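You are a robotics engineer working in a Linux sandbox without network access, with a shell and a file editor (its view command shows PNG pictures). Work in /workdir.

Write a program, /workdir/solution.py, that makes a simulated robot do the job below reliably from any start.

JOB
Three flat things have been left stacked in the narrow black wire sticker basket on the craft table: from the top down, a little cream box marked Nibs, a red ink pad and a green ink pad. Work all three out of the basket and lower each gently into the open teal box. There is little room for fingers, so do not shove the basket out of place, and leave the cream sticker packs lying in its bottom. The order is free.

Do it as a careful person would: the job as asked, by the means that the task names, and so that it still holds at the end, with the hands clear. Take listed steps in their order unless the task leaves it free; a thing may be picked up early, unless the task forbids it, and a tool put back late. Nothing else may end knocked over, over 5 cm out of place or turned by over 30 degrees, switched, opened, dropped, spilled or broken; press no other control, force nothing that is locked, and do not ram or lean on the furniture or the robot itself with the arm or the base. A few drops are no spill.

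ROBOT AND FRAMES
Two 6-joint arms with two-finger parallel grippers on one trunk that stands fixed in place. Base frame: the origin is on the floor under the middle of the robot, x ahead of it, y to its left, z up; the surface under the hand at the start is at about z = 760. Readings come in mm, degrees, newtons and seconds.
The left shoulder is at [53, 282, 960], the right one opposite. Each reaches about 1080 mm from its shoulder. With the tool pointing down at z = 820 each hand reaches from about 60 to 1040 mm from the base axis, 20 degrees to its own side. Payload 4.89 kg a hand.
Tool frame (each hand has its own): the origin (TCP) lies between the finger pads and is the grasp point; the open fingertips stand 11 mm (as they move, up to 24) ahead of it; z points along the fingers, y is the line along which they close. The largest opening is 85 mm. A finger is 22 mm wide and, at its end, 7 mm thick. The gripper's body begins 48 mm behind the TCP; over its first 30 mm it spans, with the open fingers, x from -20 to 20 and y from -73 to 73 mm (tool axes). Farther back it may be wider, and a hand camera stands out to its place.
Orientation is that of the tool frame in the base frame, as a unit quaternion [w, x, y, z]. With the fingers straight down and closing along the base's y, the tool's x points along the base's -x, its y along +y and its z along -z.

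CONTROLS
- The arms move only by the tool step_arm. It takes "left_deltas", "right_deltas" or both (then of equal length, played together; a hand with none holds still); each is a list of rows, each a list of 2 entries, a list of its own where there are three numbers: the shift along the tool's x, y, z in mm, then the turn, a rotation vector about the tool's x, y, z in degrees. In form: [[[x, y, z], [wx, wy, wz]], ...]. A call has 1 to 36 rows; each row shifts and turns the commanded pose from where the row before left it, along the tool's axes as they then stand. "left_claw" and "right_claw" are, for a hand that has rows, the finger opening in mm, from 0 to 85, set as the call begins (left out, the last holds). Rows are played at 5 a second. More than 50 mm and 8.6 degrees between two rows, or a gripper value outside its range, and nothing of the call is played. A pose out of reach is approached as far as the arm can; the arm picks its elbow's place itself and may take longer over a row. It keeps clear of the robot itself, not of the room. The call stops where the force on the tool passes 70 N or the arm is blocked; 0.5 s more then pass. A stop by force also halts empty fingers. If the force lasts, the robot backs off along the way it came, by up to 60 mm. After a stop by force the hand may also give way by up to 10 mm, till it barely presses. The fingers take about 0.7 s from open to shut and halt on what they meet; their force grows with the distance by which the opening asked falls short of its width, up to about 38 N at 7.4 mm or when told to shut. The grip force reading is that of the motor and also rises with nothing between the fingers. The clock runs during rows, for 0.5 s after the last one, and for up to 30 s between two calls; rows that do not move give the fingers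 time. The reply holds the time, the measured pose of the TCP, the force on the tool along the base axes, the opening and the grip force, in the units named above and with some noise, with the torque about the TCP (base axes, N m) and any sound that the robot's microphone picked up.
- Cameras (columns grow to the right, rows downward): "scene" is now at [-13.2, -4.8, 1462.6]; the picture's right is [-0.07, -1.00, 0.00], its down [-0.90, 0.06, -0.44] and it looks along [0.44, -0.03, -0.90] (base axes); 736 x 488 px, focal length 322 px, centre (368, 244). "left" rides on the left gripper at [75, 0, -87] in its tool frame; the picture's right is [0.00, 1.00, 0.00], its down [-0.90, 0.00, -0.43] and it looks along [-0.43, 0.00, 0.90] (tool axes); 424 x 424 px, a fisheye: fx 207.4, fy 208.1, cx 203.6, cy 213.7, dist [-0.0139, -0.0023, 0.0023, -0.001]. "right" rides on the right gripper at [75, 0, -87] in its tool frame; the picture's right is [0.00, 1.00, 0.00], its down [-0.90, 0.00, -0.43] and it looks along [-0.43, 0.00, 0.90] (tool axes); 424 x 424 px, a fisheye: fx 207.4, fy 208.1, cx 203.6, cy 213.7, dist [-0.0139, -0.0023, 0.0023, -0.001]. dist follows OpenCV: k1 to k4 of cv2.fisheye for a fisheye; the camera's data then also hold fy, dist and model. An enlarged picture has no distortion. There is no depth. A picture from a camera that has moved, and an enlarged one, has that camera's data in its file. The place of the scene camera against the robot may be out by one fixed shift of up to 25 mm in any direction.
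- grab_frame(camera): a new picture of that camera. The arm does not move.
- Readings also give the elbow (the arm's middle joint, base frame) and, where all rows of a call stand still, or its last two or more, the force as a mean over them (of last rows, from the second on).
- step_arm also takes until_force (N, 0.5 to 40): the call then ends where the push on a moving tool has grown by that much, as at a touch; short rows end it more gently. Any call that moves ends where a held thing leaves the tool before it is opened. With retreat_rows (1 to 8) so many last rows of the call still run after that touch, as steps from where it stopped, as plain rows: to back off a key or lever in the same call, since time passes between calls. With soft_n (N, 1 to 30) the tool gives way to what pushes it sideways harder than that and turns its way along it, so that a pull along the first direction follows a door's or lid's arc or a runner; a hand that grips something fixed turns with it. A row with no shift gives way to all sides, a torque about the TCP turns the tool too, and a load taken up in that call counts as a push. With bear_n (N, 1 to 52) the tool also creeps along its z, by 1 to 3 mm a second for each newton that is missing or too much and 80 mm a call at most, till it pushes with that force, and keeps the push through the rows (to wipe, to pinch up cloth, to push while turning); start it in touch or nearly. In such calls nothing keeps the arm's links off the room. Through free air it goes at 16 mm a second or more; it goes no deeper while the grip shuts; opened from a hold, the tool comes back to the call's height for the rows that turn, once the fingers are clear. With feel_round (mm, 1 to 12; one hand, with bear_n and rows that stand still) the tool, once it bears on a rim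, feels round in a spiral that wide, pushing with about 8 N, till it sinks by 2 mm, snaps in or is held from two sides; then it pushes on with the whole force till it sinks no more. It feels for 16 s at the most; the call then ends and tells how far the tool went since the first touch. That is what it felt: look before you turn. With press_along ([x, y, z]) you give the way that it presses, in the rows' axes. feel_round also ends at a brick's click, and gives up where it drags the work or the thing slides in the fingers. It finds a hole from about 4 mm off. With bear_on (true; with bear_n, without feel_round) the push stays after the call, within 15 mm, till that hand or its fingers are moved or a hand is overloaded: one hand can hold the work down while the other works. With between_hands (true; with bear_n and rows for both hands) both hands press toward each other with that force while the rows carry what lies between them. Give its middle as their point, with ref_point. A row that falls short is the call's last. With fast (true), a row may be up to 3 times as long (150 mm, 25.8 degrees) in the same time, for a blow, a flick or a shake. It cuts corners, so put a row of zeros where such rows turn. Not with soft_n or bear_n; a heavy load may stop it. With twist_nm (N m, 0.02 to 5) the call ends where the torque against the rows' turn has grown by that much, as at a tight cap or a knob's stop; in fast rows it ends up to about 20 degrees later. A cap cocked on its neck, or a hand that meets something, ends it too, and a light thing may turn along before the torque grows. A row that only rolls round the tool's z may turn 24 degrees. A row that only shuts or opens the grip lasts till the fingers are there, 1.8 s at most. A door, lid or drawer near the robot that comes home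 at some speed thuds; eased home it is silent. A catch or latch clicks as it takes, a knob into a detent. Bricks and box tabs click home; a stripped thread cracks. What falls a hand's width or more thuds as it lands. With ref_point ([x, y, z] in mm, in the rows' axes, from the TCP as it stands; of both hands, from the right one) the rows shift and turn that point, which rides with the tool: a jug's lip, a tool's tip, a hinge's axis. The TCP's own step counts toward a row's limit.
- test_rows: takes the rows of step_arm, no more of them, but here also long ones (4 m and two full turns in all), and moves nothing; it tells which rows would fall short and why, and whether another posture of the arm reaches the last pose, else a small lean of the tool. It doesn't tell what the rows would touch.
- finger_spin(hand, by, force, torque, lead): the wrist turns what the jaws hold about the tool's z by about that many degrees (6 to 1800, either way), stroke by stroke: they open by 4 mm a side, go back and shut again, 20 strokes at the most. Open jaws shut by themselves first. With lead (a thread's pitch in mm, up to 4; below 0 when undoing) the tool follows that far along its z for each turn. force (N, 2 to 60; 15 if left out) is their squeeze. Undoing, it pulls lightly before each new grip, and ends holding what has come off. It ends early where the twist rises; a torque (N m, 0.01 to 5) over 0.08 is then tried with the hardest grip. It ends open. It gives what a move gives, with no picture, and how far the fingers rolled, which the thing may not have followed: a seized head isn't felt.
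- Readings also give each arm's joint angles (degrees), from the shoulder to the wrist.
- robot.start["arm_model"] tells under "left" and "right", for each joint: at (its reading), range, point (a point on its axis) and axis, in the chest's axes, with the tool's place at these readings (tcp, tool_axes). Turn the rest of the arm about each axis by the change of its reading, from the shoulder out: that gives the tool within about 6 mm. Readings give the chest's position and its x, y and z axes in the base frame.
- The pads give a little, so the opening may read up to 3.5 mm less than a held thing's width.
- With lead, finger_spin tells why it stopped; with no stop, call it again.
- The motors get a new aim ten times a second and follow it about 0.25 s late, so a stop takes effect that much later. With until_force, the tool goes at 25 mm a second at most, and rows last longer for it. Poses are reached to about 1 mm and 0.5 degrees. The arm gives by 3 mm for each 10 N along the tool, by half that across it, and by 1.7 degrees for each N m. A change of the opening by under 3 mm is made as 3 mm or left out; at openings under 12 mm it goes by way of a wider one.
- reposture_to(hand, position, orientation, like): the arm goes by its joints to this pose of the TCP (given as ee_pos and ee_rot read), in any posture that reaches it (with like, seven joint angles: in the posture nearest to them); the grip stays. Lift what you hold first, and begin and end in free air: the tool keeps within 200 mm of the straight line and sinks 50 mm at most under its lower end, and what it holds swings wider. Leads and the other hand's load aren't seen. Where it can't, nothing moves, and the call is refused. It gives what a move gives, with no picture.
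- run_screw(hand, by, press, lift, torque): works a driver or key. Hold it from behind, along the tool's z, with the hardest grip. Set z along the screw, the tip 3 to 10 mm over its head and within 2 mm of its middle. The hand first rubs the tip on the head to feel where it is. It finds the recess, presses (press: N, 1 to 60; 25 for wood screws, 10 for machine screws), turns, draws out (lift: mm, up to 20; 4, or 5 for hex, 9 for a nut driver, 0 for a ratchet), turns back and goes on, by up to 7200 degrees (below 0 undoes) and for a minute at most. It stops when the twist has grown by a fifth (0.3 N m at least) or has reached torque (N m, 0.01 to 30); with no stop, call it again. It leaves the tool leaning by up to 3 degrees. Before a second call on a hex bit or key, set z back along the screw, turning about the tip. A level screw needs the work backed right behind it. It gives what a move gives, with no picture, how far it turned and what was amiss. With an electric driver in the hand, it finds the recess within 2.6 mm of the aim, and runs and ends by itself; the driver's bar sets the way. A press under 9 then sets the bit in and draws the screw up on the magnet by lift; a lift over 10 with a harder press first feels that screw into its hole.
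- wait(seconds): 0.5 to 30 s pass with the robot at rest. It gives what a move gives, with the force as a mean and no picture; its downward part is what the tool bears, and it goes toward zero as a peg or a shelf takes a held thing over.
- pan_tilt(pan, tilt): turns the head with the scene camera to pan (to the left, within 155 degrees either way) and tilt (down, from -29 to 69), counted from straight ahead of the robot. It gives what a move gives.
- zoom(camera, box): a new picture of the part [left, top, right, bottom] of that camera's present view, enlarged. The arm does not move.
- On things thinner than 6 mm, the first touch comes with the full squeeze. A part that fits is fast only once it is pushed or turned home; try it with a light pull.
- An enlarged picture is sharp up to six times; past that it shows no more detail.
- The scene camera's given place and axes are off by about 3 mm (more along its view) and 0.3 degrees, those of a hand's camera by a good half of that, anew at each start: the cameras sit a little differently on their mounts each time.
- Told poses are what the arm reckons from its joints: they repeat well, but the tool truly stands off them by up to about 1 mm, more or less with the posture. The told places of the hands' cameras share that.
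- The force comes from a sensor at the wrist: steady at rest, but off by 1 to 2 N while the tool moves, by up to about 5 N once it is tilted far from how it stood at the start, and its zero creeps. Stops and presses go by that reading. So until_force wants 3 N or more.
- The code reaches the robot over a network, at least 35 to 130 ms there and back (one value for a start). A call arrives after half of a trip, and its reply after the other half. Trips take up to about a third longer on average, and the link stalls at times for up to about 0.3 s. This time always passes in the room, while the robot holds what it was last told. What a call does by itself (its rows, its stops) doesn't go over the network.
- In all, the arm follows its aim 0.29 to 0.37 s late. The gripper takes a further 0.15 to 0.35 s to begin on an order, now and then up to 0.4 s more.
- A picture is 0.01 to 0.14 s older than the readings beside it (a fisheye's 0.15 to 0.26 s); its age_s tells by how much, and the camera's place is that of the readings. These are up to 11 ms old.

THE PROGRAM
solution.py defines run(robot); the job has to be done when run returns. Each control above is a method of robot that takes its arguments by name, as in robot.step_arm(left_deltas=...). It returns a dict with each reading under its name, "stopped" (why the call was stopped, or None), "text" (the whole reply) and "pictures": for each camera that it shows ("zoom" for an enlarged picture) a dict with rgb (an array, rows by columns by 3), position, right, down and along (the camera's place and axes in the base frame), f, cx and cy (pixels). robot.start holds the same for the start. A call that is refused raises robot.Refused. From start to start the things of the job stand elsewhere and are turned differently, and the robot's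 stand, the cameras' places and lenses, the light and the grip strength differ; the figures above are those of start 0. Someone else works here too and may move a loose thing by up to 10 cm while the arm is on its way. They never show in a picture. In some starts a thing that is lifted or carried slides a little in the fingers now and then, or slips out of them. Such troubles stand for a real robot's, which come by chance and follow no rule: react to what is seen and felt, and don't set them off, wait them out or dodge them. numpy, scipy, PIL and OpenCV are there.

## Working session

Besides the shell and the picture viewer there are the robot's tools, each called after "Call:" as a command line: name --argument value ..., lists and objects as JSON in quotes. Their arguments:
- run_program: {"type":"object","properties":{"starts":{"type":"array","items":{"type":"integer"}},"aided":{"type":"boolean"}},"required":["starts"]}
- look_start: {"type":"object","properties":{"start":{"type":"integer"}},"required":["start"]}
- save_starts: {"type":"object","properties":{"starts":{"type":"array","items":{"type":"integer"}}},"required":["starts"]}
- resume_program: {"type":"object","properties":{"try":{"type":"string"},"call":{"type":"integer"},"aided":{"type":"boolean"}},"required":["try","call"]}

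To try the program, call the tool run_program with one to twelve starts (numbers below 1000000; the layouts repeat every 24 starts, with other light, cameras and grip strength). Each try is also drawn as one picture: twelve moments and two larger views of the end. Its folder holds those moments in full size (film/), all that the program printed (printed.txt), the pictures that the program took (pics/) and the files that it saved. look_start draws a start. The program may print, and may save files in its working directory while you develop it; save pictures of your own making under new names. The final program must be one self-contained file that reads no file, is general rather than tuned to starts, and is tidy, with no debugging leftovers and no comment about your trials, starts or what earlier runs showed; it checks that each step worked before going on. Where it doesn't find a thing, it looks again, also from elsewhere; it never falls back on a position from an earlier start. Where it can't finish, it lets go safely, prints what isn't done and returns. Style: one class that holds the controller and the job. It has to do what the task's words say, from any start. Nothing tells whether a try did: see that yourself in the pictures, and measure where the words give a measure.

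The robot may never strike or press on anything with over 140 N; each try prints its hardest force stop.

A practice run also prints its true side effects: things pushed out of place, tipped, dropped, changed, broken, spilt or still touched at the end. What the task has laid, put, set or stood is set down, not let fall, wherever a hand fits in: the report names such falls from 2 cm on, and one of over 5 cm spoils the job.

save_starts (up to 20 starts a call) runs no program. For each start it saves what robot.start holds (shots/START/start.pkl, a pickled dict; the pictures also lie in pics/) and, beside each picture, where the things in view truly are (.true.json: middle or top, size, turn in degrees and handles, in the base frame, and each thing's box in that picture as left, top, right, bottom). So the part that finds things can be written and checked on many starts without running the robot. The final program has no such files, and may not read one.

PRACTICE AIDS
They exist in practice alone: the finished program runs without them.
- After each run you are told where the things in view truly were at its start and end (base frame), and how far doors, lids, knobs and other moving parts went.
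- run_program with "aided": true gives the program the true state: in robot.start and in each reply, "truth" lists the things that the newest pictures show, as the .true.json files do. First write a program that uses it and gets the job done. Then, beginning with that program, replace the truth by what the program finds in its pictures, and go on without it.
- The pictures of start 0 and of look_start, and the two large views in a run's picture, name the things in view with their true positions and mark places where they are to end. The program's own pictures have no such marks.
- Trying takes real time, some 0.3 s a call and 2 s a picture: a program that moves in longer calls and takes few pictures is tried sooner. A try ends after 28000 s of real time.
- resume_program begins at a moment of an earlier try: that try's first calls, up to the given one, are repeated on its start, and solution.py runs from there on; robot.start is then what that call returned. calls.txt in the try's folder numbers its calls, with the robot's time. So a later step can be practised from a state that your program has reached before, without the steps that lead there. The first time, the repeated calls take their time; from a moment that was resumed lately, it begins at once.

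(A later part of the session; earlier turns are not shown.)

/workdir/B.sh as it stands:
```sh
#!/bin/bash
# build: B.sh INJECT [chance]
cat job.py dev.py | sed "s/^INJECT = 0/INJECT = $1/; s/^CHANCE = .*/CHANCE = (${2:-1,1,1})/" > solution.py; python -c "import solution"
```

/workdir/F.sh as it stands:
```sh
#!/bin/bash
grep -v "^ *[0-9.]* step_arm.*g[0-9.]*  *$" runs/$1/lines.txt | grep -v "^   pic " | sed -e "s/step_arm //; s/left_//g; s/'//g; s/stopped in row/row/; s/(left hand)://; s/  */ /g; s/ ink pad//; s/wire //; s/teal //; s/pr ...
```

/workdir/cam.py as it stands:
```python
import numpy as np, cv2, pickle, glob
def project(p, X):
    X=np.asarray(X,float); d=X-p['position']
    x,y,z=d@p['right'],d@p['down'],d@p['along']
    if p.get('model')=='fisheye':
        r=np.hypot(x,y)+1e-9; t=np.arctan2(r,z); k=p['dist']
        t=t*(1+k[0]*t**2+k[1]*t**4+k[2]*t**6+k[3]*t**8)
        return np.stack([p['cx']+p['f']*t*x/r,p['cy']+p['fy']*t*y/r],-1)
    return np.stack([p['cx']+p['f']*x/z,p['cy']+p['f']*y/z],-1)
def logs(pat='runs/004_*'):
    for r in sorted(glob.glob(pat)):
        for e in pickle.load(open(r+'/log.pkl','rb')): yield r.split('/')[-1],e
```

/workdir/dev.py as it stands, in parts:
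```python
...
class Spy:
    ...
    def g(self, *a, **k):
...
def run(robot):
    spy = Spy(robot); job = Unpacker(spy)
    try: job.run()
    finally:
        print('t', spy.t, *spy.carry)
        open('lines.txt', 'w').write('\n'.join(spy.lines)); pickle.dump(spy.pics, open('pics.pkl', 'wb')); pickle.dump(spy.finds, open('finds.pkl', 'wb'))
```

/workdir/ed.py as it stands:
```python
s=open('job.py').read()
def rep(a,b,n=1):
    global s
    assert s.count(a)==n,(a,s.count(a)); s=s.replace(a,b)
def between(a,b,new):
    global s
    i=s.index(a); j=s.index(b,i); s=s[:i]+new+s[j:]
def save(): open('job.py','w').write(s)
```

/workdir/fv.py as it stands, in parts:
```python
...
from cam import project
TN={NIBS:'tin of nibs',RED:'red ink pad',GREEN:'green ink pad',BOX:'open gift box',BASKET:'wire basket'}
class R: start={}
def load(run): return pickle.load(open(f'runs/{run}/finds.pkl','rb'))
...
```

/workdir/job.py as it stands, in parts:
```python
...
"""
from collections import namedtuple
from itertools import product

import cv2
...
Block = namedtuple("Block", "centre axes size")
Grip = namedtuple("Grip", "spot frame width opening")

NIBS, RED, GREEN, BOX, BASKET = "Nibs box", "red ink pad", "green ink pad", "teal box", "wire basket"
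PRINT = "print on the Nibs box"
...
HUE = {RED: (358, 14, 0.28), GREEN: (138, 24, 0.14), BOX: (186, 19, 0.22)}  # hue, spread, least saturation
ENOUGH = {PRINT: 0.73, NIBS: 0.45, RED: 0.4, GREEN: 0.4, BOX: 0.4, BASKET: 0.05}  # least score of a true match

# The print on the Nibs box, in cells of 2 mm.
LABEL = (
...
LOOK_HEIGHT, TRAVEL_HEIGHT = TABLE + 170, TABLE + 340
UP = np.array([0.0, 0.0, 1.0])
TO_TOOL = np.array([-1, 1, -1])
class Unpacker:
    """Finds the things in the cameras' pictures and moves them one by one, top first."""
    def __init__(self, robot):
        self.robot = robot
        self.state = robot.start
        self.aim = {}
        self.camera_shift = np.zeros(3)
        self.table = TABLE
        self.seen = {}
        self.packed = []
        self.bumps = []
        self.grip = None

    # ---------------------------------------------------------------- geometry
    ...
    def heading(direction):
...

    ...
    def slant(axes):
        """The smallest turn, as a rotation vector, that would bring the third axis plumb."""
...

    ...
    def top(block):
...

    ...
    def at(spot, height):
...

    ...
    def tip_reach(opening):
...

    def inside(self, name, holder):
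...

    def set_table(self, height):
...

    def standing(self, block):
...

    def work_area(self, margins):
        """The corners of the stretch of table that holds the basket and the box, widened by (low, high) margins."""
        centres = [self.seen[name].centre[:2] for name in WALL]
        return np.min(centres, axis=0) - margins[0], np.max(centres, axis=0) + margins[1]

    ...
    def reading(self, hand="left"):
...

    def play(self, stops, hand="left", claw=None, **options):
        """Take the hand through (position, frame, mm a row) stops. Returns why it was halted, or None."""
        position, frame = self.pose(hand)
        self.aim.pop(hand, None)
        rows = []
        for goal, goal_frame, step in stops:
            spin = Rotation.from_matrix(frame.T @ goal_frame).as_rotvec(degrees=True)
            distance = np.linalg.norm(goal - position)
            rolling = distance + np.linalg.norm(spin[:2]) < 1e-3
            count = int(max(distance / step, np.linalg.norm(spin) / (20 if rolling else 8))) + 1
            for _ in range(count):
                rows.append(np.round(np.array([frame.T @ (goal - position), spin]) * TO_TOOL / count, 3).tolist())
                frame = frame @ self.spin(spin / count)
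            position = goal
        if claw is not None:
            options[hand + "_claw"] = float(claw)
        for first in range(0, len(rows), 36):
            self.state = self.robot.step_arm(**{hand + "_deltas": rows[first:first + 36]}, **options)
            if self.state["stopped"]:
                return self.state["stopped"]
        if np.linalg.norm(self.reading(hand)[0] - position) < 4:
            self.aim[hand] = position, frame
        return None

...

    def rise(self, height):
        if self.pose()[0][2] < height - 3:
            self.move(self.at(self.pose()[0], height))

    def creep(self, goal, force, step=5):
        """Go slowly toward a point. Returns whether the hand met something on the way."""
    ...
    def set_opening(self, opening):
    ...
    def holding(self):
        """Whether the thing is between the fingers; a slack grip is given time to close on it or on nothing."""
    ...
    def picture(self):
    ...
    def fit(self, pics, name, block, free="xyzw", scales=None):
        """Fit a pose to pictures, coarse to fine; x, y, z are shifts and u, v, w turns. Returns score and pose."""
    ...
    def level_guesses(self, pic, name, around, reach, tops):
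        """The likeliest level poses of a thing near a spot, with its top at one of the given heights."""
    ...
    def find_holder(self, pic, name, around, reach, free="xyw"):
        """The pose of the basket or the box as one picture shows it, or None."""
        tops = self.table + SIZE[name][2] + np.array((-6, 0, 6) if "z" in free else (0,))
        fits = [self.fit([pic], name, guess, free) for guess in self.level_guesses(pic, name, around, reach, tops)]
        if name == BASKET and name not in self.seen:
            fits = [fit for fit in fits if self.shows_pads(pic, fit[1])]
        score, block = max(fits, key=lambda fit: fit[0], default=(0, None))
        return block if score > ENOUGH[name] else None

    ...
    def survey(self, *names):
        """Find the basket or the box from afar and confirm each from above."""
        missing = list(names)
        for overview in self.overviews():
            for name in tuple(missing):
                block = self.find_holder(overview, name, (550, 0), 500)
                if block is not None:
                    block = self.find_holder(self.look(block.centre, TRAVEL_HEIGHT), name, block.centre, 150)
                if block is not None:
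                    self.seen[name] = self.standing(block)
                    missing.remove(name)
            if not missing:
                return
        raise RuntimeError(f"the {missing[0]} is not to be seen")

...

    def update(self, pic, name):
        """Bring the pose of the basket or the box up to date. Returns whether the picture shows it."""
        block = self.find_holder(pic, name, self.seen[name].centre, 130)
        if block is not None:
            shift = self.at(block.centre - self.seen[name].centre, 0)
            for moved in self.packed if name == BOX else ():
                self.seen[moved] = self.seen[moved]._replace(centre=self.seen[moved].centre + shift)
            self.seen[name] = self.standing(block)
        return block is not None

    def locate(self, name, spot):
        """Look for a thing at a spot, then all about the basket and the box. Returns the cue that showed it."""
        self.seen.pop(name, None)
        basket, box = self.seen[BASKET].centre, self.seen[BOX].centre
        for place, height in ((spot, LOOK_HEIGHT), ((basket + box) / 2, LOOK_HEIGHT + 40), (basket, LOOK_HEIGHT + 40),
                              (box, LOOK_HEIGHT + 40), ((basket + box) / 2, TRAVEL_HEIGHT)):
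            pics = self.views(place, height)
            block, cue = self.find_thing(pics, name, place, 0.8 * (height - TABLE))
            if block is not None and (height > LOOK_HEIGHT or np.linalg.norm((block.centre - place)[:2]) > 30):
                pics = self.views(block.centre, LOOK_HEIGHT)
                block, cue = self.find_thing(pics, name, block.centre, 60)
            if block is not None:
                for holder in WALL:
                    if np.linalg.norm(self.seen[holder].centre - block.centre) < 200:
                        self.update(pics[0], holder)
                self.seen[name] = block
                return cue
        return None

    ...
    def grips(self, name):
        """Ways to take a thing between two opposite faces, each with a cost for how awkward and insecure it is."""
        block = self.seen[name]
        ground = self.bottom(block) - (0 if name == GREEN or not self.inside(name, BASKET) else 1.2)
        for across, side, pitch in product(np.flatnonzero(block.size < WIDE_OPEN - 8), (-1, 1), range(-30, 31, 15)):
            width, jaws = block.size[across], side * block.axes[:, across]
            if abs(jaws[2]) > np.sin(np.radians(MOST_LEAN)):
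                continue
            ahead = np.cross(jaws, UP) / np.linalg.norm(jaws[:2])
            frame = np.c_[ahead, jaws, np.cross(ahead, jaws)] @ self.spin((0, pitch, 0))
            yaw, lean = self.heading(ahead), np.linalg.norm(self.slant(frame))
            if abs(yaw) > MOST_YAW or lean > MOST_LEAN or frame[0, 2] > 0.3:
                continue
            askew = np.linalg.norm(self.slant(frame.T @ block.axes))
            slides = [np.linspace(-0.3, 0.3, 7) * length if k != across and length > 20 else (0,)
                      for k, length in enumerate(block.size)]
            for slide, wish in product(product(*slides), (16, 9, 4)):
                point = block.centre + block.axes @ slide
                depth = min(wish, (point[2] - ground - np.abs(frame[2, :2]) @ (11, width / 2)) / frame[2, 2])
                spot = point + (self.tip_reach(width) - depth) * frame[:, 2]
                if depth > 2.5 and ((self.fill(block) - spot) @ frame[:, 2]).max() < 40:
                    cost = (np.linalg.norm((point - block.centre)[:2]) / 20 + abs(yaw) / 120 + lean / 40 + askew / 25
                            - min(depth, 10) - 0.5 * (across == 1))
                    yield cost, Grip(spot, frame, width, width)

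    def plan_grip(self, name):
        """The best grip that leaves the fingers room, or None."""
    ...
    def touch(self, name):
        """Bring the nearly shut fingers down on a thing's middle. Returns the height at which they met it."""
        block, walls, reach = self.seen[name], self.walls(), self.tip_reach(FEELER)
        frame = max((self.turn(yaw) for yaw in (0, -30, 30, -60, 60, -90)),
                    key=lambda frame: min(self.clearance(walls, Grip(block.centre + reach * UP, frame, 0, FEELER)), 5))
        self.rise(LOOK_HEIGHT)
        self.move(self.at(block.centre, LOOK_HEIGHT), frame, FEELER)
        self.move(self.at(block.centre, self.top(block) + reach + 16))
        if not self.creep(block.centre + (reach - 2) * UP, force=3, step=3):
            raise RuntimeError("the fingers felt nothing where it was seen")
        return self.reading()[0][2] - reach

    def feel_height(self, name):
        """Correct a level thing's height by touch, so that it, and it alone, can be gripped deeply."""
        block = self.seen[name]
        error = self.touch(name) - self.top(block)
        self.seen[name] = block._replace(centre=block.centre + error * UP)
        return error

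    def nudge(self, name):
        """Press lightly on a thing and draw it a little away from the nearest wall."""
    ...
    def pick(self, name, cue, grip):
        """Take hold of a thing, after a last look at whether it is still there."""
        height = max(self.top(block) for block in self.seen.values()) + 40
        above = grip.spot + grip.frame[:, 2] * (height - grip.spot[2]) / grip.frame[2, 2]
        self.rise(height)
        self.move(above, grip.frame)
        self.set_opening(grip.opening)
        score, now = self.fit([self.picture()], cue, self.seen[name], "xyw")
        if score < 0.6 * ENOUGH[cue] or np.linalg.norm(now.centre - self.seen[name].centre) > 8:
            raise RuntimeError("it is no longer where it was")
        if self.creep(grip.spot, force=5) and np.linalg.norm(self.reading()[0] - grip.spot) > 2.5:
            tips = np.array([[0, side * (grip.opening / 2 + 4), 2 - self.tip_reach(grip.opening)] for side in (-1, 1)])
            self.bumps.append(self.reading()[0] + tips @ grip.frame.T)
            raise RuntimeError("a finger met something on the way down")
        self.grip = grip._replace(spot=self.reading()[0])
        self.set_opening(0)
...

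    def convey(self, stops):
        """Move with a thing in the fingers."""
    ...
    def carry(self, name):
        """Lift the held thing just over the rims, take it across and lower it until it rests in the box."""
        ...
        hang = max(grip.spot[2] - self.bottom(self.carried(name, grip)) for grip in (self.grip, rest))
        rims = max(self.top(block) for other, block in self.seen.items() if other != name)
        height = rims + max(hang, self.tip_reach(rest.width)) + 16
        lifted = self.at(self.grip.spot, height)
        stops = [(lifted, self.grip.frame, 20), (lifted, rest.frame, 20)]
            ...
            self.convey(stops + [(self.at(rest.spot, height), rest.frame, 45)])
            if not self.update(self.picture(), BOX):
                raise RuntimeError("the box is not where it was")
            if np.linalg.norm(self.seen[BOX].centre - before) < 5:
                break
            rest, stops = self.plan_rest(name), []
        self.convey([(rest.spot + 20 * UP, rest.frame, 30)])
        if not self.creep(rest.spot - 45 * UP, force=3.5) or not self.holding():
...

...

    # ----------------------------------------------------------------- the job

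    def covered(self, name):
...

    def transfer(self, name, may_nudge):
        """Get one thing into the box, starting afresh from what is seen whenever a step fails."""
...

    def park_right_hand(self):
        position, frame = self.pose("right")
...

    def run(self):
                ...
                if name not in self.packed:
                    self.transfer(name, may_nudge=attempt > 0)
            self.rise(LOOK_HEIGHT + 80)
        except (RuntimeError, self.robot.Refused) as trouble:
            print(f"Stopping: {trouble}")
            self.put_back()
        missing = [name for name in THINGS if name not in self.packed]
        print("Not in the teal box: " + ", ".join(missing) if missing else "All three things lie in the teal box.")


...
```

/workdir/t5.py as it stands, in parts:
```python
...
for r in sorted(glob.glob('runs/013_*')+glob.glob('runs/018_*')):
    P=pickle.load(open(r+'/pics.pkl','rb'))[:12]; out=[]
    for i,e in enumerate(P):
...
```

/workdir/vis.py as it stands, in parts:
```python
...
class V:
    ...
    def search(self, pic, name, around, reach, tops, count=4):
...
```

View /workdir/runs/019_start8/film.png

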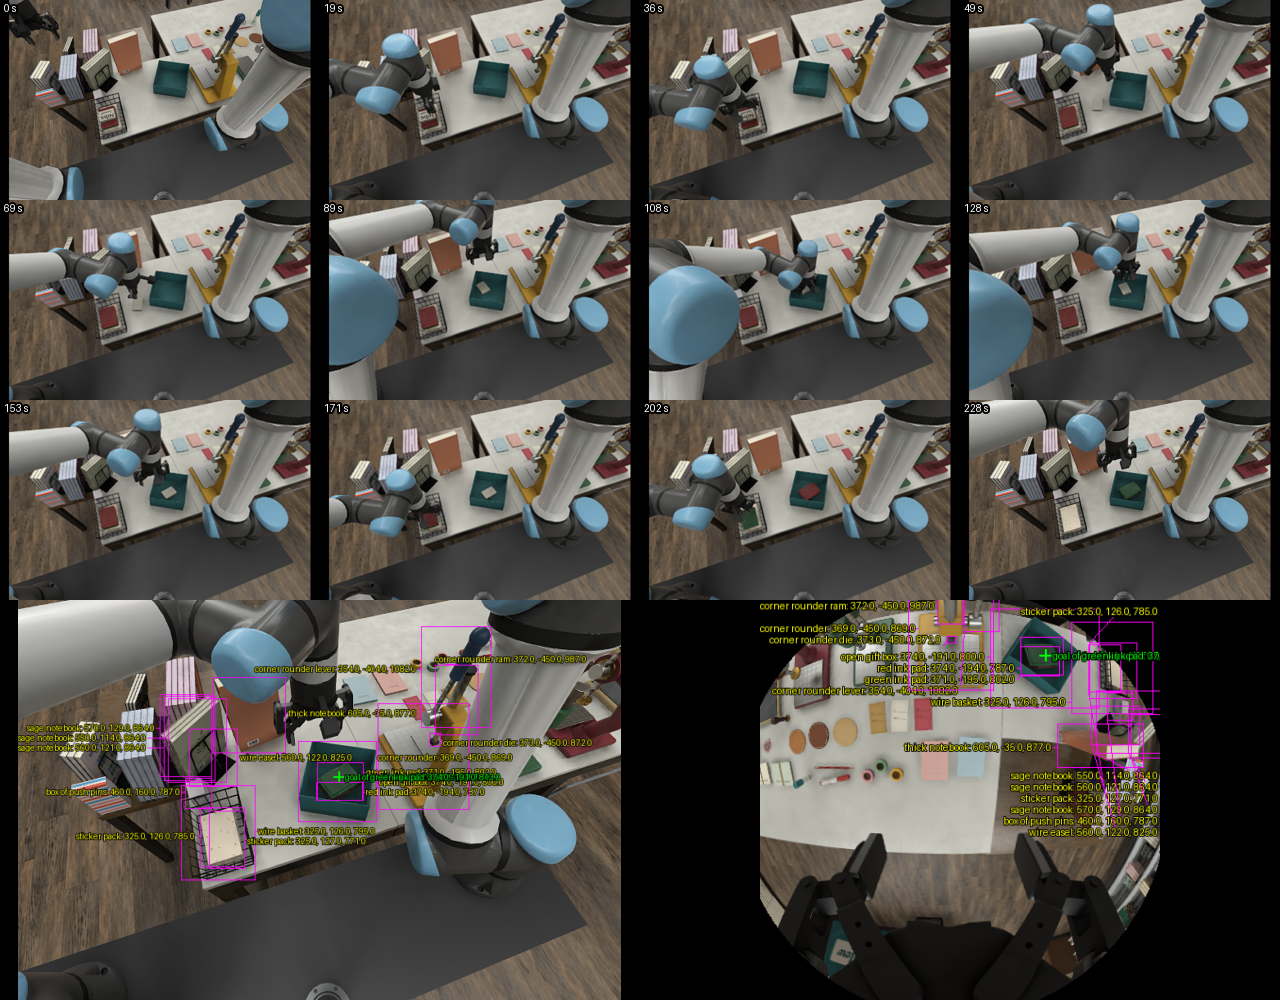

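```bash
cd /workdir && ./F.sh 019_start9 | sed -n '12,200p' | grep -v "find_holder basket" | cut -c1-150 | awk 'NR<22 || NR>48' | head -70; cat runs/019_start9/printed.txt
```

```text
 fit PRINT = (0.93 B[319. 130.7 829.2] y-0.6 t0 up[-0. 0. 1.]) [0.02s]
 40.4 {deltas: 3, claw: 0.0} -> [319.3, 131.8, 837.4] F[-0.5, -0.1, 2.9] o69.9 g41.4 rel[ 0.7 -0.8 -7.4] tilt0
 pick Nibs box = None [0.04s]
 plan_rest Nibs box = G[ 401.2 -188.5 780.8] y-75 z[0. 0. 1.] w70.0 o79.0 [0.03s]
 48.8 {deltas: 14} -> [391.5, -151.1, 932.9] F[-0.7, 0.8, -0.6] o0.0 g34.0 injected 
 find_thing Nibs box = (B[ 372. -147.5 769.3] y-54.6 t0 up[-0. 0. 1.] PRINT) s0.88 T[372, -148, 772] y35 t0 [0.47s]
 find_holder box = B[ 401.6 -188.1 800.7] y42.2 t0 up[0. 0. 1.] T[403, -189, 800] y-138 t0 [0.07s]
 60.9 {deltas: 9, until_force: 3} -> [372.3, -147.1, 803.7] F[-0.7, -0.1, 1.6] o20.1 g0.0 row 7 the force 
 touch Nibs box = 779.31 [0.01s]
 plan_grip Nibs box = G[ 374.9 -151.6 779.6] y-55 z[-0. -0. 1.] w70.0 o80.0 [0.01s]
 fit PRINT = (0.77 B[ 372.1 -147.4 771.3] y-54.5 t0 up[-0. 0. 1.]) [0.02s]
 71.8 {deltas: 3, claw: 0.0} -> [374.6, -151.9, 780.2] F[-0.2, 0.1, 0.7] o69.9 g41.2 rel[-3.6 3.9 -8.2] tilt0
 pick Nibs box = None [0.04s]
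 plan_rest Nibs box = G[ 402.6 -193. 783.2] y-75 z[-0. 0. 1.] w70.0 o79.0 [0.06s]
 79.1 {deltas: 9} -> [384.8, -166.3, 934.7] F[-0.4, 0.3, 0.0] o0.0 g34.1 injected 
 find_thing Nibs box = (B[ 357.7 -162.1 771.4] y-58.0 t0 up[0. 0. 1.] PRINT) s0.93 T[358, -162, 772] y32 t0 [0.49s]
 find_holder box = B[ 401.3 -188. 802.7] y42.2 t0 up[0. 0. 1.] T[402, -189, 800] y-138 t0 [0.07s]
 91.8 {deltas: 9, until_force: 3} -> [358.2, -162.0, 803.8] F[-1.0, 0.7, 1.0] o20.1 g0.0 row 8 the force 
 touch Nibs box = 779.41 [0.01s]
 plan_grip Nibs box = None [0.03s]
 97.8 {deltas: 9, until_force: 3} -> [357.4, -162.5, 803.5] F[-0.2, 1.3, 1.1] o20.1 g0.0 row 8 the force 
 find_holder box = B[ 418.6 -205.9 802.7] y42.0 t0 up[0. 0. 1.] T[420, -207, 800] y-138 t0 [0.07s]
 181.4 {deltas: 9, until_force: 3} -> [375.8, -179.6, 803.5] F[-0.2, 0.0, 1.4] o20.5 g0.0 row 7 the force 
 touch Nibs box = 779.11 [0.01s]
 plan_grip Nibs box = None [0.03s]
 187.3 {deltas: 9, until_force: 3} -> [375.3, -179.6, 803.7] F[0.2, 0.7, 1.4] o20.1 g0.1 row 8 the force 
 touch Nibs box = 779.31 [0.01s]
 nudge Nibs box = None [0.01s]
 find_thing Nibs box = (B[ 380.2 -185.2 769.5] y-57.8 t0 up[0. 0. 1.] PRINT) s0.85 T[381, -185, 772] y32 t0 [0.52s]
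 find_holder box = B[ 423. -211.2 802.7] y41.8 t0 up[0. 0. 1.] T[424, -212, 800] y-138 t0 [0.07s]
 203.6 {deltas: 9, until_force: 3} -> [380.9, -185.2, 803.5] F[-0.1, 0.4, 0.3] o20.5 g0.2 row 6 the force 
 touch Nibs box = 779.11 [0.01s]
 plan_grip Nibs box = None [0.03s]
 209.6 {deltas: 9, until_force: 3} -> [379.5, -185.3, 803.3] F[-0.2, 0.2, 0.7] o20.5 g0.1 row 8 the force 
 touch Nibs box = 778.91 [0.01s]
 nudge Nibs box = None [0.01s]
 find_thing red = (B[319.2 130.9 813. ] y0.2 t0 up[-0. -0. 1.] red ink pad) s0.86 T[320, 130, 814] y180 t0 [0.31s]
 225.3 {deltas: 9, until_force: 3} -> [319.2, 130.5, 845.4] F[-0.5, 0.3, 1.9] o20.5 g0.2 row 7 the force 
 touch red = 821.01 [0.01s]
 plan_grip red = G[319.2 130.9 820.6] y0 z[-0. 0. 1.] w72.0 o82.0 [0.00s]
 fit red = (0.86 B[319.7 130.6 813.5] y-0.0 t0 up[-0. -0. 1.]) [0.03s]
 234.7 {deltas: 3, claw: 0.0} -> [319.7, 130.9, 820.5] F[-0.6, 0.2, 1.1] o71.8 g41.1 rel[ 0.3 0.1 -6.5] tilt0
 pick red = None [0.04s]
 plan_rest red = G[ 423.2 -211.7 793.3] y-60 z[0. 0. 1.] w72.0 o81.0 [0.03s]
 238.4 {deltas: 15} -> [422.6, -212.1, 873.7] F[0.3, 1.0, -0.9] o71.8 g42.0 rel[-0.6 -0.9 -5.7] tilt0
 find_holder box = None T[429, -217, 800] y-138 t0 [0.07s]
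 239.8 {deltas: 2} -> [423.2, -211.9, 929.7] F[-1.3, 0.1, -0.7] o71.8 g41.6 rel[-0.2 -1.1 -5.7] tilt0
 242.3 {deltas: 9} -> [319.6, 131.3, 929.2] F[-0.8, 0.1, -0.7] o71.8 g41.5 rel[ 0.4 -0.3 -6.2] tilt0
 247.7 {deltas: 23, until_force: 3.5} -> [320.1, 130.6, 820.5] F[-0.4, 0.4, 0.4] o71.8 g41.9 row 23 the force rel[ 0.9 -0.6 -6.5] tilt0
 find_thing red = (B[319.9 131.1 812.3] y0.1 t0 up[-0. 0. 1.] red ink pad) s0.84 T[321, 130, 814] y-180 t0 [0.33s]
 260.6 {deltas: 9, until_force: 3} -> [319.9, 131.3, 845.7] F[-0.2, 0.7, 2.7] o20.1 g0.0 row 7 the force 
 touch red = 821.31 [0.01s]
 plan_grip red = G[319.9 131.1 820.9] y0 z[ 0. -0. 1.] w72.0 o82.0 [0.00s]
 fit red = (0.83 B[320. 131.2 813.8] y0.5 t0 up[-0. 0. 1.]) [0.03s]
 270.9 {deltas: 3, claw: 0.0} -> [320.0, 131.1, 820.3] F[-0.3, -0.1, 3.3] o71.8 g41.3 rel[ 1. -0.1 -6.3] tilt0
 pick red = None [0.05s]
 plan_rest red = G[ 423.1 -211.2 792.8] y-60 z[0. 0. 1.] w72.0 o81.0 [0.03s]
 274.8 {deltas: 15} -> [423.6, -210.8, 873.5] F[-1.1, 0.2, -0.3] o71.8 g41.4 rel[ 0.4 -1.2 -5.5] tilt0
 find_holder box = B[ 428.4 -216.5 802.7] y41.7 t0 up[0. 0. 1.] T[429, -217, 800] y-138 t0 [0.08s]
 plan_rest red = G[ 428.6 -216.4 792.8] y-60 z[0. 0. 1.] w72.0 o81.0 [0.03s]
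 275.9 {deltas: 1} -> [429.4, -215.3, 873.6] F[-1.3, 0.6, -1.0] o71.8 g41.4 rel[-0.4 -1.7 -5.6] tilt0
 find_holder box = B[ 428.5 -216.9 802.7] y41.6 t0 up[0. 0. 1.] T[429, -217, 800] y-138 t0 [0.08s]
 277.4 {deltas: 3} -> [429.4, -215.5, 811.9] F[-0.4, 0.8, -0.3] o71.8 g41.6 rel[-0.4 -1.5 -5.9] tilt0
 279.4 {deltas: 14, until_force: 3.5} -> [429.6, -216.0, 793.1] F[-0.5, 0.9, 1.7] o71.8 g41.2 row 7 the force rel[-0.6 -1. -6.1] tilt0
 find_thing red = (B[ 428.4 -217.4 781. ] y120.3 t14 up[0.25 0.02 0.97] red ink pad) s0.86 T[430, -218, 783] y120 t13 [0.33s]
 find_holder box = B[ 428.4 -216.5 802.7] y41.9 t0 up[0. 0. 1.] T[429, -217, 800] y-138 t0 [0.07s]
 find_thing green = (B[319.4 132. 795.4] y0.4 t0 up[-0. -0. 1.] green ink pad) s0.85 T[320, 131, 799] y-180 t0 [0.32s]
 298.6 {deltas: 9, until_force: 3} -> [320.3, 132.7, 830.7] F[-0.6, 0.6, 2.9] o19.8 g0.2 row 6 the force 
 touch green = 806.31 [0.01s]
 plan_grip green = G[319.4 132. 807.1] y0 z[-0. 0. 1.] w72.0 o79.0 [0.00s]
Nibs box: it slipped from the fingers; looking again
Nibs box: it slipped from the fingers; looking again
red ink pad: the box is not where it was; looking again
All three things lie in the teal box.
t 327.3 | t INJ@[ 387. -135.] | t INJ@[ 376. -153.] | r | r | g
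```

```bash
cd /workdir && ./F.sh 019_start5 | sed -n '12,200p' | grep -v "find_holder" | cut -c1-150 | head -75; cat runs/019_start5/printed.txt
```

```text
 fit PRINT = (0.93 B[317.7 130. 829.7] y-0.6 t0 up[0. 0. 1.]) [0.02s]
 36.7 {deltas: 3, claw: 0.0} -> [317.8, 130.1, 838.0] F[0.2, -0.4, 0.7] o69.8 g37.5 rel[ 2.2 -0.1 -8. ] tilt0
 pick Nibs box = None [0.04s]
 plan_rest Nibs box = G[348. -93. 783.9] y-90 z[0. 0. 1.] w70.0 o79.0 [0.03s]
 44.0 {deltas: 13} -> [335.3, 0.7, 935.9] F[-0.1, -0.2, -0.1] o0.0 g29.4 injected 
 find_thing Nibs box = (B[346.5 27.9 784.2] y-18.2 t85 up[-0.99 0.07 0.09] Nibs box) s0.48 T[347, 29, 785] y33 t90 [2.14s]
 plan_grip Nibs box = None [0.13s]
 find_thing red = (B[317.5 130.2 813.7] y-0.1 t0 up[-0. -0. 1.] red ink pad) s0.85 T[320, 130, 814] y-180 t0 [0.33s]
 60.8 {deltas: 9, until_force: 3} -> [317.4, 129.9, 845.6] F[0.5, -0.4, 1.5] o20.2 g0.1 row 8 the force 
 touch red = 821.21 [0.01s]
 plan_grip red = G[317.5 130.2 820.8] y-0 z[0. 0. 1.] w72.0 o82.0 [0.00s]
 fit red = (0.86 B[318.6 129.9 813.7] y0.2 t0 up[-0. -0. 1.]) [0.03s]
 70.1 {deltas: 3, claw: 0.0} -> [317.1, 130.0, 821.7] F[0.4, -0.2, 0.8] o72.0 g37.4 rel[ 2.9 0. -7.7] tilt0
 pick red = None [0.04s]
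 plan_rest red = G[348.1 -90.7 783. ] y-90 z[0. 0. 1.] w72.0 o81.0 [0.06s]
 73.4 {deltas: 13} -> [348.6, -91.4, 875.7] F[0.5, 0.3, -0.6] o72.0 g37.4 rel[ 0.4 -2.6 -7.7] tilt0
 74.8 {deltas: 3} -> [348.5, -90.7, 803.7] F[-0.1, -0.3, -0.7] o72.0 g37.3 rel[ 0.5 -3.3 -7.7] tilt0
 76.8 {deltas: 14, until_force: 3.5} -> [349.0, -91.0, 780.3] F[-0.1, -0.5, 0.6] o72.0 g38.0 row 7 the force rel[ 0. -3. -7.3] tilt0
 find_thing red = (B[347.3 -94.9 767.9] y90.7 t0 up[-0. -0. 1.] red ink pad) s0.80 T[349, -94, 771] y90 t0 [0.30s]
 find_thing green = (B[318. 130.4 795.8] y0.1 t0 up[ 0. -0. 1.] green ink pad) s0.81 T[320, 130, 799] y-180 t0 [0.28s]
 95.3 {deltas: 9, until_force: 3} -> [317.6, 130.7, 831.0] F[0.1, 0.2, 1.6] o20.2 g0.0 row 6 the force 
 touch green = 806.61 [0.01s]
 plan_grip green = G[318. 130.4 807.4] y0 z[-0. 0. 1.] w72.0 o79.0 [0.00s]
 fit green = (0.86 B[318.5 129.5 799.1] y0.3 t0 up[ 0. -0. 1.]) [0.03s]
 105.0 {deltas: 3, claw: 0.0} -> [317.9, 130.5, 807.7] F[0.2, -0.1, 3.3] o72.0 g37.9 rel[ 3.1 -0.5 -8.7] tilt0
 pick green = None [0.04s]
 plan_rest green = G[347.3 -90.7 790.8] y90 z[0. 0. 1.] w72.0 o81.0 [0.08s]
 108.5 {deltas: 14} -> [346.2, -90.4, 875.5] F[0.4, 0.0, -0.6] o72.0 g37.5 rel[ 0.8 2.4 -8.5] tilt0
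 109.9 {deltas: 3} -> [346.6, -90.1, 810.8] F[0.1, 0.1, -0.4] o72.0 g37.0 rel[ 0.4 2.1 -8.8] tilt0
 111.5 {deltas: 14, until_force: 3.5} -> [346.9, -90.5, 795.2] F[0.3, 0.2, 0.6] o72.0 g37.5 row 5 the force rel[ 0.1 2.5 -8.2] tilt0
 find_thing green = (B[344.8 -88.7 784.5] y90.0 t0 up[ 0. -0. 1.] green ink pad) s0.84 T[347, -88, 786] y-90 t0 [0.31s]
 find_thing Nibs box = (None None) T[347, 29, 785] y33 t90 [2.02s]
 find_thing Nibs box = (None None) T[347, 29, 785] y33 t90 [2.16s]
 find_thing Nibs box = (B[347.7 25. 779.3] y-48.2 t85 up[-1. 0.01 0.08] Nibs box) s0.64 T[347, 29, 785] y33 t90 [2.11s]
 find_thing Nibs box = (B[345.2 28. 784.5] y22.2 t90 up[-1. -0.01 -0. ] Nibs box) s0.66 T[347, 29, 785] y33 t90 [1.77s]
 plan_grip Nibs box = None [0.14s]
 150.9 {deltas: 15, until_force: 3} -> [345.4, 27.4, 834.2] F[-0.1, -0.5, 1.5] o20.5 g0.0 row 8 the force 
 touch Nibs box = 809.81 [0.01s]
 nudge Nibs box = None [0.01s]
 find_thing Nibs box = (B[342.3 29.1 785.3] y-34.8 t89 up[-1. -0. -0.01] Nibs box) s0.76 T[344, 29, 785] y33 t90 [1.94s]
 plan_grip Nibs box = None [0.13s]
 168.6 {deltas: 15, until_force: 3} -> [342.5, 28.3, 834.4] F[0.0, -0.4, 1.5] o20.2 g0.2 row 8 the force 
 touch Nibs box = 810.01 [0.01s]
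 nudge Nibs box = None [0.01s]
 find_thing Nibs box = (None None) T[343, 29, 785] y33 t90 [2.06s]
 find_thing Nibs box = (None None) T[343, 29, 785] y33 t90 [2.12s]
 find_thing Nibs box = (B[343.8 25. 778.5] y-60.9 t85 up[-1. -0. 0.08] Nibs box) s0.63 T[343, 29, 785] y33 t90 [1.90s]
 find_thing Nibs box = (B[341.4 28.2 784.2] y-78.4 t89 up[-1. -0.01 0.01] Nibs box) s0.62 T[343, 29, 785] y33 t90 [1.78s]
 plan_grip Nibs box = None [0.13s]
 204.9 {deltas: 15, until_force: 3} -> [341.3, 27.5, 834.3] F[0.4, -0.5, 0.7] o20.5 g0.0 row 8 the force 
 touch Nibs box = 809.91 [0.01s]
 nudge Nibs box = None [0.01s]
 find_thing Nibs box = (B[332.9 34.2 787.2] y31.0 t90 up[-1. -0.02 -0. ] Nibs box) s0.75 T[335, 34, 785] y32 t90 [1.92s]
 plan_grip Nibs box = G[332.6 34.1 817.5] y34 z[-0. 0. 1.] w16.0 o20.0 [0.09s]
 fit Nibs box = (0.7 B[333.3 33.9 787.2] y30.2 t90 up[-1. -0.02 -0. ]) [0.04s]
 224.5 {deltas: 14, until_force: 5} -> [333.4, 33.8, 822.9] F[-0.1, -0.1, 0.3] o20.2 g0.2 row 14 the force 
 find_thing Nibs box = (B[333.4 33.8 783.5] y99.4 t90 up[-1. -0. 0.] Nibs box) s0.72 T[335, 34, 785] y32 t90 [1.93s]
 plan_grip Nibs box = G[321.8 26. 818.8] y33 z[ 0. -0. 1.] w16.0 o20.0 [0.13s]
 fit Nibs box = (0.73 B[333.8 34.7 783.5] y99.2 t90 up[-1. -0. 0.]) [0.05s]
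 239.8 {deltas: 13, until_force: 5} -> [321.7, 26.1, 823.4] F[-1.4, 2.1, 5.5] o19.4 g0.1 row 13 the force 
 find_thing Nibs box = (B[334. 33.9 782.6] y176.5 t89 up[ 1. 0.03 -0.02] Nibs box) s0.72 T[335, 34, 785] y32 t90 [1.93s]
 plan_grip Nibs box = None [0.13s]
 253.3 {deltas: 15, until_force: 3} -> [333.1, 33.8, 834.2] F[0.5, -0.5, 0.8] o20.2 g0.1 row 7 the force 
 touch Nibs box = 809.81 [0.01s]
 nudge Nibs box = None [0.01s]
 find_thing Nibs box = (B[325.8 23.1 783.7] y-59.5 t89 up[-1. -0. 0.01] Nibs box) s0.74 T[328, 23, 785] y32 t90 [1.97s]
 plan_grip Nibs box = None [0.14s]
 270.3 {deltas: 15, until_force: 3} -> [324.7, 22.0, 834.3] F[0.6, -0.1, 1.1] o19.4 g0.1 row 6 the force 
 touch Nibs box = 809.91 [0.01s]
 nudge Nibs box = None [0.01s]
 find_thing Nibs box = (B[314.6 26.8 787.3] y107.9 t88 up[ 1. -0.01 -0.03] Nibs box) s0.70 T[317, 28, 785] y33 t90 [2.08s]
 plan_grip Nibs box = G[314.2 27.6 817.6] y34 z[-0.02 0.02 1. ] w16.0 o26.0 [0.07s]
 fit Nibs box = (0.81 B[315.8 27.6 787.3] y107.3 t88 up[ 1. -0.01 -0.03]) [0.05s]
 290.5 {deltas: 14, until_force: 5} -> [315.4, 27.8, 821.3] F[-0.4, 0.9, 1.6] o26.3 g0.0 row 14 the force 
 find_thing Nibs box = (B[315.1 28. 785.5] y51.5 t90 up[-1. -0.01 0. ] Nibs box) s0.73 T[317, 28, 785] y33 t90 [2.13s]
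Nibs box: it slipped from the fingers; looking again
Nibs box: a finger met something on the way down; looking again
Nibs box: a finger met something on the way down; looking again
Nibs box: a finger met something on the way down; looking again
Nibs box: a finger met something on the way down; looking again
Nibs box: it slipped from the fingers; looking again
Nibs box: it slipped from the fingers; looking again
All three things lie in the teal box.
t 433.4 | t INJ@[334.   5.] | r | g | t INJ@[327. -13.] | t INJ@[377. -92.]
```

```bash
cd /workdir && cat fv.py | head -40; cat > t8.py <<'E'
import pickle,glob,re,numpy as np, job
from job import *
class R: start={}
for f in sorted(glob.glob('runs/01[5-9]*/pics.pkl')+glob.glob('runs/02*/pics.pkl')):
    P=pickle.load(open(f,'rb')); L=open(f.replace('pics.pkl','lines.txt')).read().split('\n')
    out=[]
    for i,l in enumerate(L):
        m=re.match(r'   pic (\d+)',l)
        if m and i+1<len(L) and 'find_holder teal' in L[i+1] and re.search(r' g[2-4]\d',L[i-1]):
            p=P[int(m.group(1))]; t=p['T']['open gift box']; pic={k:v for k,v in p['pic'].items()}
            u=Unpacker(R); 
            fits=[u.fit([pic],BOX,g,'xyw') for g in u.level_guesses(pic,BOX,np.array(t['centre']),130,[840])]
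            fits.sort(key=lambda x:-x[0]); s,b=fits[0]
            wrong=[x[0] for x in fits if np.linalg.norm(x[1].centre[:2]-t['centre'][:2])>10]
            out.append(f"{m.group(1)}:{s:.2f}/{max(wrong,default=0):.2f} e{np.linalg.norm(b.centre[:2]-t['centre'][:2]):.0f}")
    print(f[5:-9],*out)
E
python t8.py
```

```text
import pickle,sys,numpy as np,cv2,importlib
from PIL import Image, ImageDraw
import job
from job import *
from cam import project
TN={NIBS:'tin of nibs',RED:'red ink pad',GREEN:'green ink pad',BOX:'open gift box',BASKET:'wire basket'}
class R: start={}
def load(run): return pickle.load(open(f'runs/{run}/finds.pkl','rb'))
def mk(f):
    j=Unpacker(R); j.seen={n:Block(*b) for n,b in f['seen'].items()}; j.table=f.get('table',760); return j
def draw(im,pic,b,col):
    d=ImageDraw.Draw(im); C=np.array(list(product((-.5,.5),repeat=3)))
    uv=project(pic,(C*b.size)@b.axes.T+b.centre)
    for i in range(8):
        for k in range(i):
            if np.abs(C[i]-C[k]).sum()==1: d.line([tuple(uv[i]),tuple(uv[k])],fill=col)
def sheet(items,out='m.png',size=300,cols=4):
    W=Image.new('RGB',(size*cols,size*((len(items)+cols-1)//cols)))
    for i,im in enumerate(items): W.paste(im.resize((size,size),Image.BICUBIC),(size*(i%cols),size*(i//cols)))
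    W.save(out)
if __name__=='__main__':
    ims=[]
    for a in sys.argv[1:]:
        run,i,k=a.split(':'); f=load(run)[int(i)]; j=mk(f); p=f['pics'][int(k)]
        ims.append(Image.fromarray(p['rgb']))
        ims.append(Image.fromarray((j.evidence(p,f['args'][0],0.5)*255).astype(np.uint8)).convert('RGB'))
    sheet(ims)
015_start0 9:0.44/0.26 e2 31:0.38/0.19 e2 39:0.40/0.19 e2
018_start1 13:0.74/0.21 e3 25:0.57/0.31 e4
018_start2 20:0.78/0.00 e1 39:0.67/0.33 e0 62:0.58/0.11 e1
018_start4 54:0.49/0.30 e1
018_start5 13:0.69/0.24 e3 25:0.53/0.27 e3 37:0.67/0.30 e2
018_start6 13:0.65/0.32 e2 25:0.57/0.33 e2 40:0.52/0.28 e1
018_start7 23:0.40/0.15 e7 56:0.36/0.11 e4 108:0.47/0.20 e4 109:0.47/0.00 e4
019_start10 24:0.45/0.00 e2
019_start5 16:0.62/0.32 e3 24:0.63/0.33 e3
019_start7 31:0.39/0.14 e5 39:0.39/0.12 e7 47:0.39/0.11 e6
019_start8 24:0.38/0.35 e5 32:0.39/0.16 e8 40:0.39/0.15 e7
019_start9 35:0.38/0.19 e3 40:0.38/0.15 e2 41:0.39/0.00 e2 49:0.44/0.17 e1
```

```bash
cd /workdir && cp job.py job_v2.py && python - <<'E'
exec(open('ed.py').read())
rep("from collections import namedtuple\n","from collections import namedtuple\nfrom contextlib import suppress\n")
rep('Grip = namedtuple("Grip", "spot frame width opening")','Grip = namedtuple("Grip", "spot frame width opening depth", defaults=(0,))')
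rep("        self.bumps = []\n","        self.bumps = []\n        self.basket_nudges = 0\n")
between("    def play(self","    def rise(self",'''    def rows(self, start, frame, goal, goal_frame, step):
        """Rows from one pose to another. A wide turn goes by way of straight ahead, so as not to wind up the wrist."""
        turn = self.heading(goal_frame[:, 0]) - self.heading(frame[:, 0])
        if abs(turn) > 130:
            halfway = (start + goal) / 2, self.turn(turn / 2) @ frame
            return self.rows(start, frame, *halfway, step) + self.rows(*halfway, goal, goal_frame, step)
        spin = Rotation.from_matrix(frame.T @ goal_frame).as_rotvec(degrees=True)
        distance = np.linalg.norm(goal - start)
        rolling = distance + np.linalg.norm(spin[:2]) < 1e-3
        count = int(max(distance / step, np.linalg.norm(spin) / (20 if rolling else 8))) + 1
        shifts = [(goal - start) @ frame @ self.spin(spin * row / count) for row in range(count)]
        return [np.round(np.array([shift, spin]) * TO_TOOL / count, 3).tolist() for shift in shifts]

    def play(self, stops, hand="left", claw=None, **options):
        """Take the hand through (position, frame, mm a row) stops. Returns why it was halted, or None."""
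        pose, rows = self.pose(hand), []
        for position, frame, step in stops:
            rows += self.rows(*pose, position, frame, step)
            pose = position, frame
        if claw is not None:
            options[hand + "_claw"] = float(claw)
        self.aim.pop(hand, None)
        for first in range(0, len(rows), 36):
            self.state = self.robot.step_arm(**{hand + "_deltas": rows[first:first + 36]}, **options)
            if self.state["stopped"]:
                return self.state["stopped"]
        position, frame = self.reading(hand)
        if np.linalg.norm(position - pose[0]) < 4 and np.abs(frame - pose[1]).max() < 0.05:
            self.aim[hand] = pose
        return None

    def move(self, goal, frame=None, claw=None):
        """Move through free air, and make sure that the hand got there."""
        frame = self.pose()[1] if frame is None else frame
        for _ in range(2):
            halted = self.play([(goal, frame, 40)], claw=claw)
            if halted:
                raise RuntimeError(halted)
            if "left" in self.aim:
                return
        raise RuntimeError("the hand does not get to where it should go")

''')
# holders
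rep('''        score, block = max(fits, key=lambda fit: fit[0], default=(0, None))
        return block if score > ENOUGH[name] else None''','''        score, block = max(fits, key=lambda fit: fit[0], default=(0, None))
        return block if score > ENOUGH[name] * (HALF_HIDDEN if self.grip else 1) else None''')
rep("least score of a true match\n","least score of a true match\nHALF_HIDDEN = 0.6  # the share of it that is asked where the hand or its load is in the way\n")
rep("score < 0.6 * ENOUGH[cue]","score < HALF_HIDDEN * ENOUGH[cue]")
rep('''                    self.seen[name] = self.standing(block)
                    missing.remove(name)''','''                    self.note_holder(name, block)
                    missing.remove(name)''')
between("    def update(self","    def locate(self",'''    def note_holder(self, name, block):
        """Take down where the basket or the box stands; what is packed has moved with the box."""
        for thing in self.packed if name == BOX else ():
            shift = self.at(block.centre - self.seen[BOX].centre, 0)
            self.seen[thing] = self.seen[thing]._replace(centre=self.seen[thing].centre + shift)
        self.seen[name] = self.standing(block)

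    def update(self, pic, name):
        """Bring the pose of the basket or the box up to date. Returns whether the picture shows it."""
        block = self.find_holder(pic, name, self.seen[name].centre, 130)
        if block is not None:
            self.note_holder(name, block)
        return block is not None

''')
rep("yield cost, Grip(spot, frame, width, width)","yield cost, Grip(spot, frame, width, width, depth)")
rep('''        self.move(self.at(block.centre, self.top(block) + reach + 16))
''','''        self.move(self.at(block.centre, self.skyline() + reach + 12))
''')
rep('''        height = max(self.top(block) for block in self.seen.values()) + 40
''','''        height = self.skyline() + 40
''')
rep('''        rims = max(self.top(block) for other, block in self.seen.items() if other != name)
        height = rims + max(hang, self.tip_reach(rest.width)) + 16
''','''        height = self.skyline(without=name) + max(hang, self.tip_reach(rest.width)) + 16
''')
rep('''    def work_area(self''','''    def skyline(self, without=None):
        return max(self.top(block) for name, block in self.seen.items() if name != without)

    def work_area(self''')
rep('''        if self.creep(grip.spot, force=5) and np.linalg.norm(self.reading()[0] - grip.spot) > 2.5:
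''','''        if self.creep(grip.spot, force=5) and np.linalg.norm(self.reading()[0] - grip.spot) > max(grip.depth / 3, 2.5):
''')
rep('''        self.touch(name)
        position, frame = self.pose()
''','''        self.basket_nudges += self.inside(name, BASKET)
        self.touch(name)
        position, frame = self.pose()
''')
rep('''            if not self.update(self.picture(), BOX):
                raise''','''            if not self.update(self.picture(), BOX):
                self.put_back()
                self.survey(BOX)
                raise''')
between("        self.convey([(rest.spot + 20 * UP","    # ----------------------------------------------------------------- the job",'''        self.lay_down(rest)

    def lay_down(self, rest):
        """Lower the held thing and let go once it is borne. A touch that comes early has to be felt twice."""
        heights = [np.inf, self.pose()[0][2]]
        while heights[-1] > rest.spot[2] + 6 and heights[-2] - heights[-1] > 3:
            if not self.creep(rest.spot - 45 * UP, force=3.5):
                raise RuntimeError("nothing bore it")
            if not self.holding():
                raise RuntimeError("it slipped from the fingers")
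            heights.append(self.reading()[0][2])
        if heights[-1] > rest.spot[2] + 30:
            raise RuntimeError("it met something well above its place")
        self.grip = None
        self.set_opening(rest.opening)

    def put_back(self):
        """Return whatever is still in the fingers to where it was taken, and get the hand clear."""
        if self.grip and self.holding():
            self.rise(LOOK_HEIGHT)
            self.move(self.at(self.grip.spot, LOOK_HEIGHT), self.grip.frame)
            self.lay_down(self.grip)
        self.grip = None
        self.rise(LOOK_HEIGHT)

''')
between("    def transfer(self","    def park_right_hand",'''    def may_nudge(self, name):
        """A holder tends to slide along with what is nudged in it, so that is done sparingly."""
        return not self.inside(name, BOX) and not (self.inside(name, BASKET) and self.basket_nudges >= 3)

    def transfer(self, name, insist):
        """Get one thing into the box, starting afresh from what is seen whenever a step fails.

        A thing that has slipped into the box is taken up again and laid down, if the fingers find room.
        """
        spot, laid = self.seen.get(name, self.seen[BASKET]).centre, False
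        for attempts_left in range(8, -1, -1):
            try:
                cue = self.locate(name, spot)
                if cue is None or not attempts_left or self.covered(name) or laid and self.inside(name, BOX):
                    break
                laid = False
                error = self.feel_height(name) if np.linalg.norm(self.slant(self.seen[name].axes)) < 1 else 0
                grip = self.plan_grip(name)
                if grip is not None:
                    self.pick(name, cue, grip)
                    if cue == PRINT:
                        self.camera_shift += error * UP
                        self.set_table(self.table + error)
                    self.carry(name)
                    laid = True
                elif insist and self.may_nudge(name):
                    self.nudge(name)
                else:
                    break
            except RuntimeError as trouble:
                print(f"{name}: {trouble}; looking again")
                self.put_back()
            spot = self.pose()[0]
        if name in self.seen and self.inside(name, BOX):
            self.packed.append(name)

''')
rep("self.transfer(name, may_nudge=attempt > 0)","self.transfer(name, insist=attempt > 0)")
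rep('''            print(f"Stopping: {trouble}")
            self.put_back()
''','''            print(f"Stopping: {trouble}")
            with suppress(RuntimeError, self.robot.Refused):
                self.put_back()
''')
save()
E
python - <<'E'
import sys; sys.path.insert(0,'/workdir')
import numpy as np, job
from job import *
class R: start={}
u=Unpacker(R); rng=np.random.default_rng(0)
for k in range(200):
    f0=u.turn(rng.uniform(-112,112))@u.spin((*rng.uniform(-25,25,2),0)); f1=u.turn(rng.uniform(-112,112))@u.spin((*rng.uniform(-25,25,2),0))
    p0=rng.uniform(0,300,3); p1=p0+rng.uniform(-200,200,3)*(k%2)
    rows=u.rows(p0,f0,p1,f1,45); T=f0*TO_TOOL; p=p0.copy(); m=0
    for s,w in rows:
        assert np.linalg.norm(s)<50 and np.linalg.norm(w)<8.6
        p=p+T@s; T=T@u.spin(w); m=max(m,abs(u.heading((T*TO_TOOL)[:,0])))
    assert np.linalg.norm(p-p1)<0.1 and np.abs(T*TO_TOOL-f1).max()<1e-3 and m<125,(p-p1,m)
print('ok')
E
./B.sh 3 0,2,2
```

```text
ok
```

```bash
cd /workdir && python - <<'E'
exec(open('ed.py').read())
between("        self.lay_down(rest)\n","    def put_back",'''        if not self.lower(rest.spot) or self.pose()[0][2] > rest.spot[2] + 30:
            raise RuntimeError("it did not come to rest in the box" if self.holding() else "it slipped from the fingers")
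        self.grip = None
        self.set_opening(rest.opening)

    def lower(self, spot):
        """Lower the held thing; a touch that comes early has to be felt twice. Returns whether it is borne."""
        heights = [np.inf, self.pose()[0][2]]
        while heights[-1] > spot[2] + 6 and heights[-2] - heights[-1] > 3:
            if not self.creep(spot - 45 * UP, force=3.5) or not self.holding():
                return False
            heights.append(self.reading()[0][2])
        return True

''')
rep("            self.lay_down(self.grip)\n","            self.lower(self.grip.spot)\n            self.set_opening(self.grip.opening)\n")
save()
E
./B.sh 3 0,2,2
```

```text
(no output)
```

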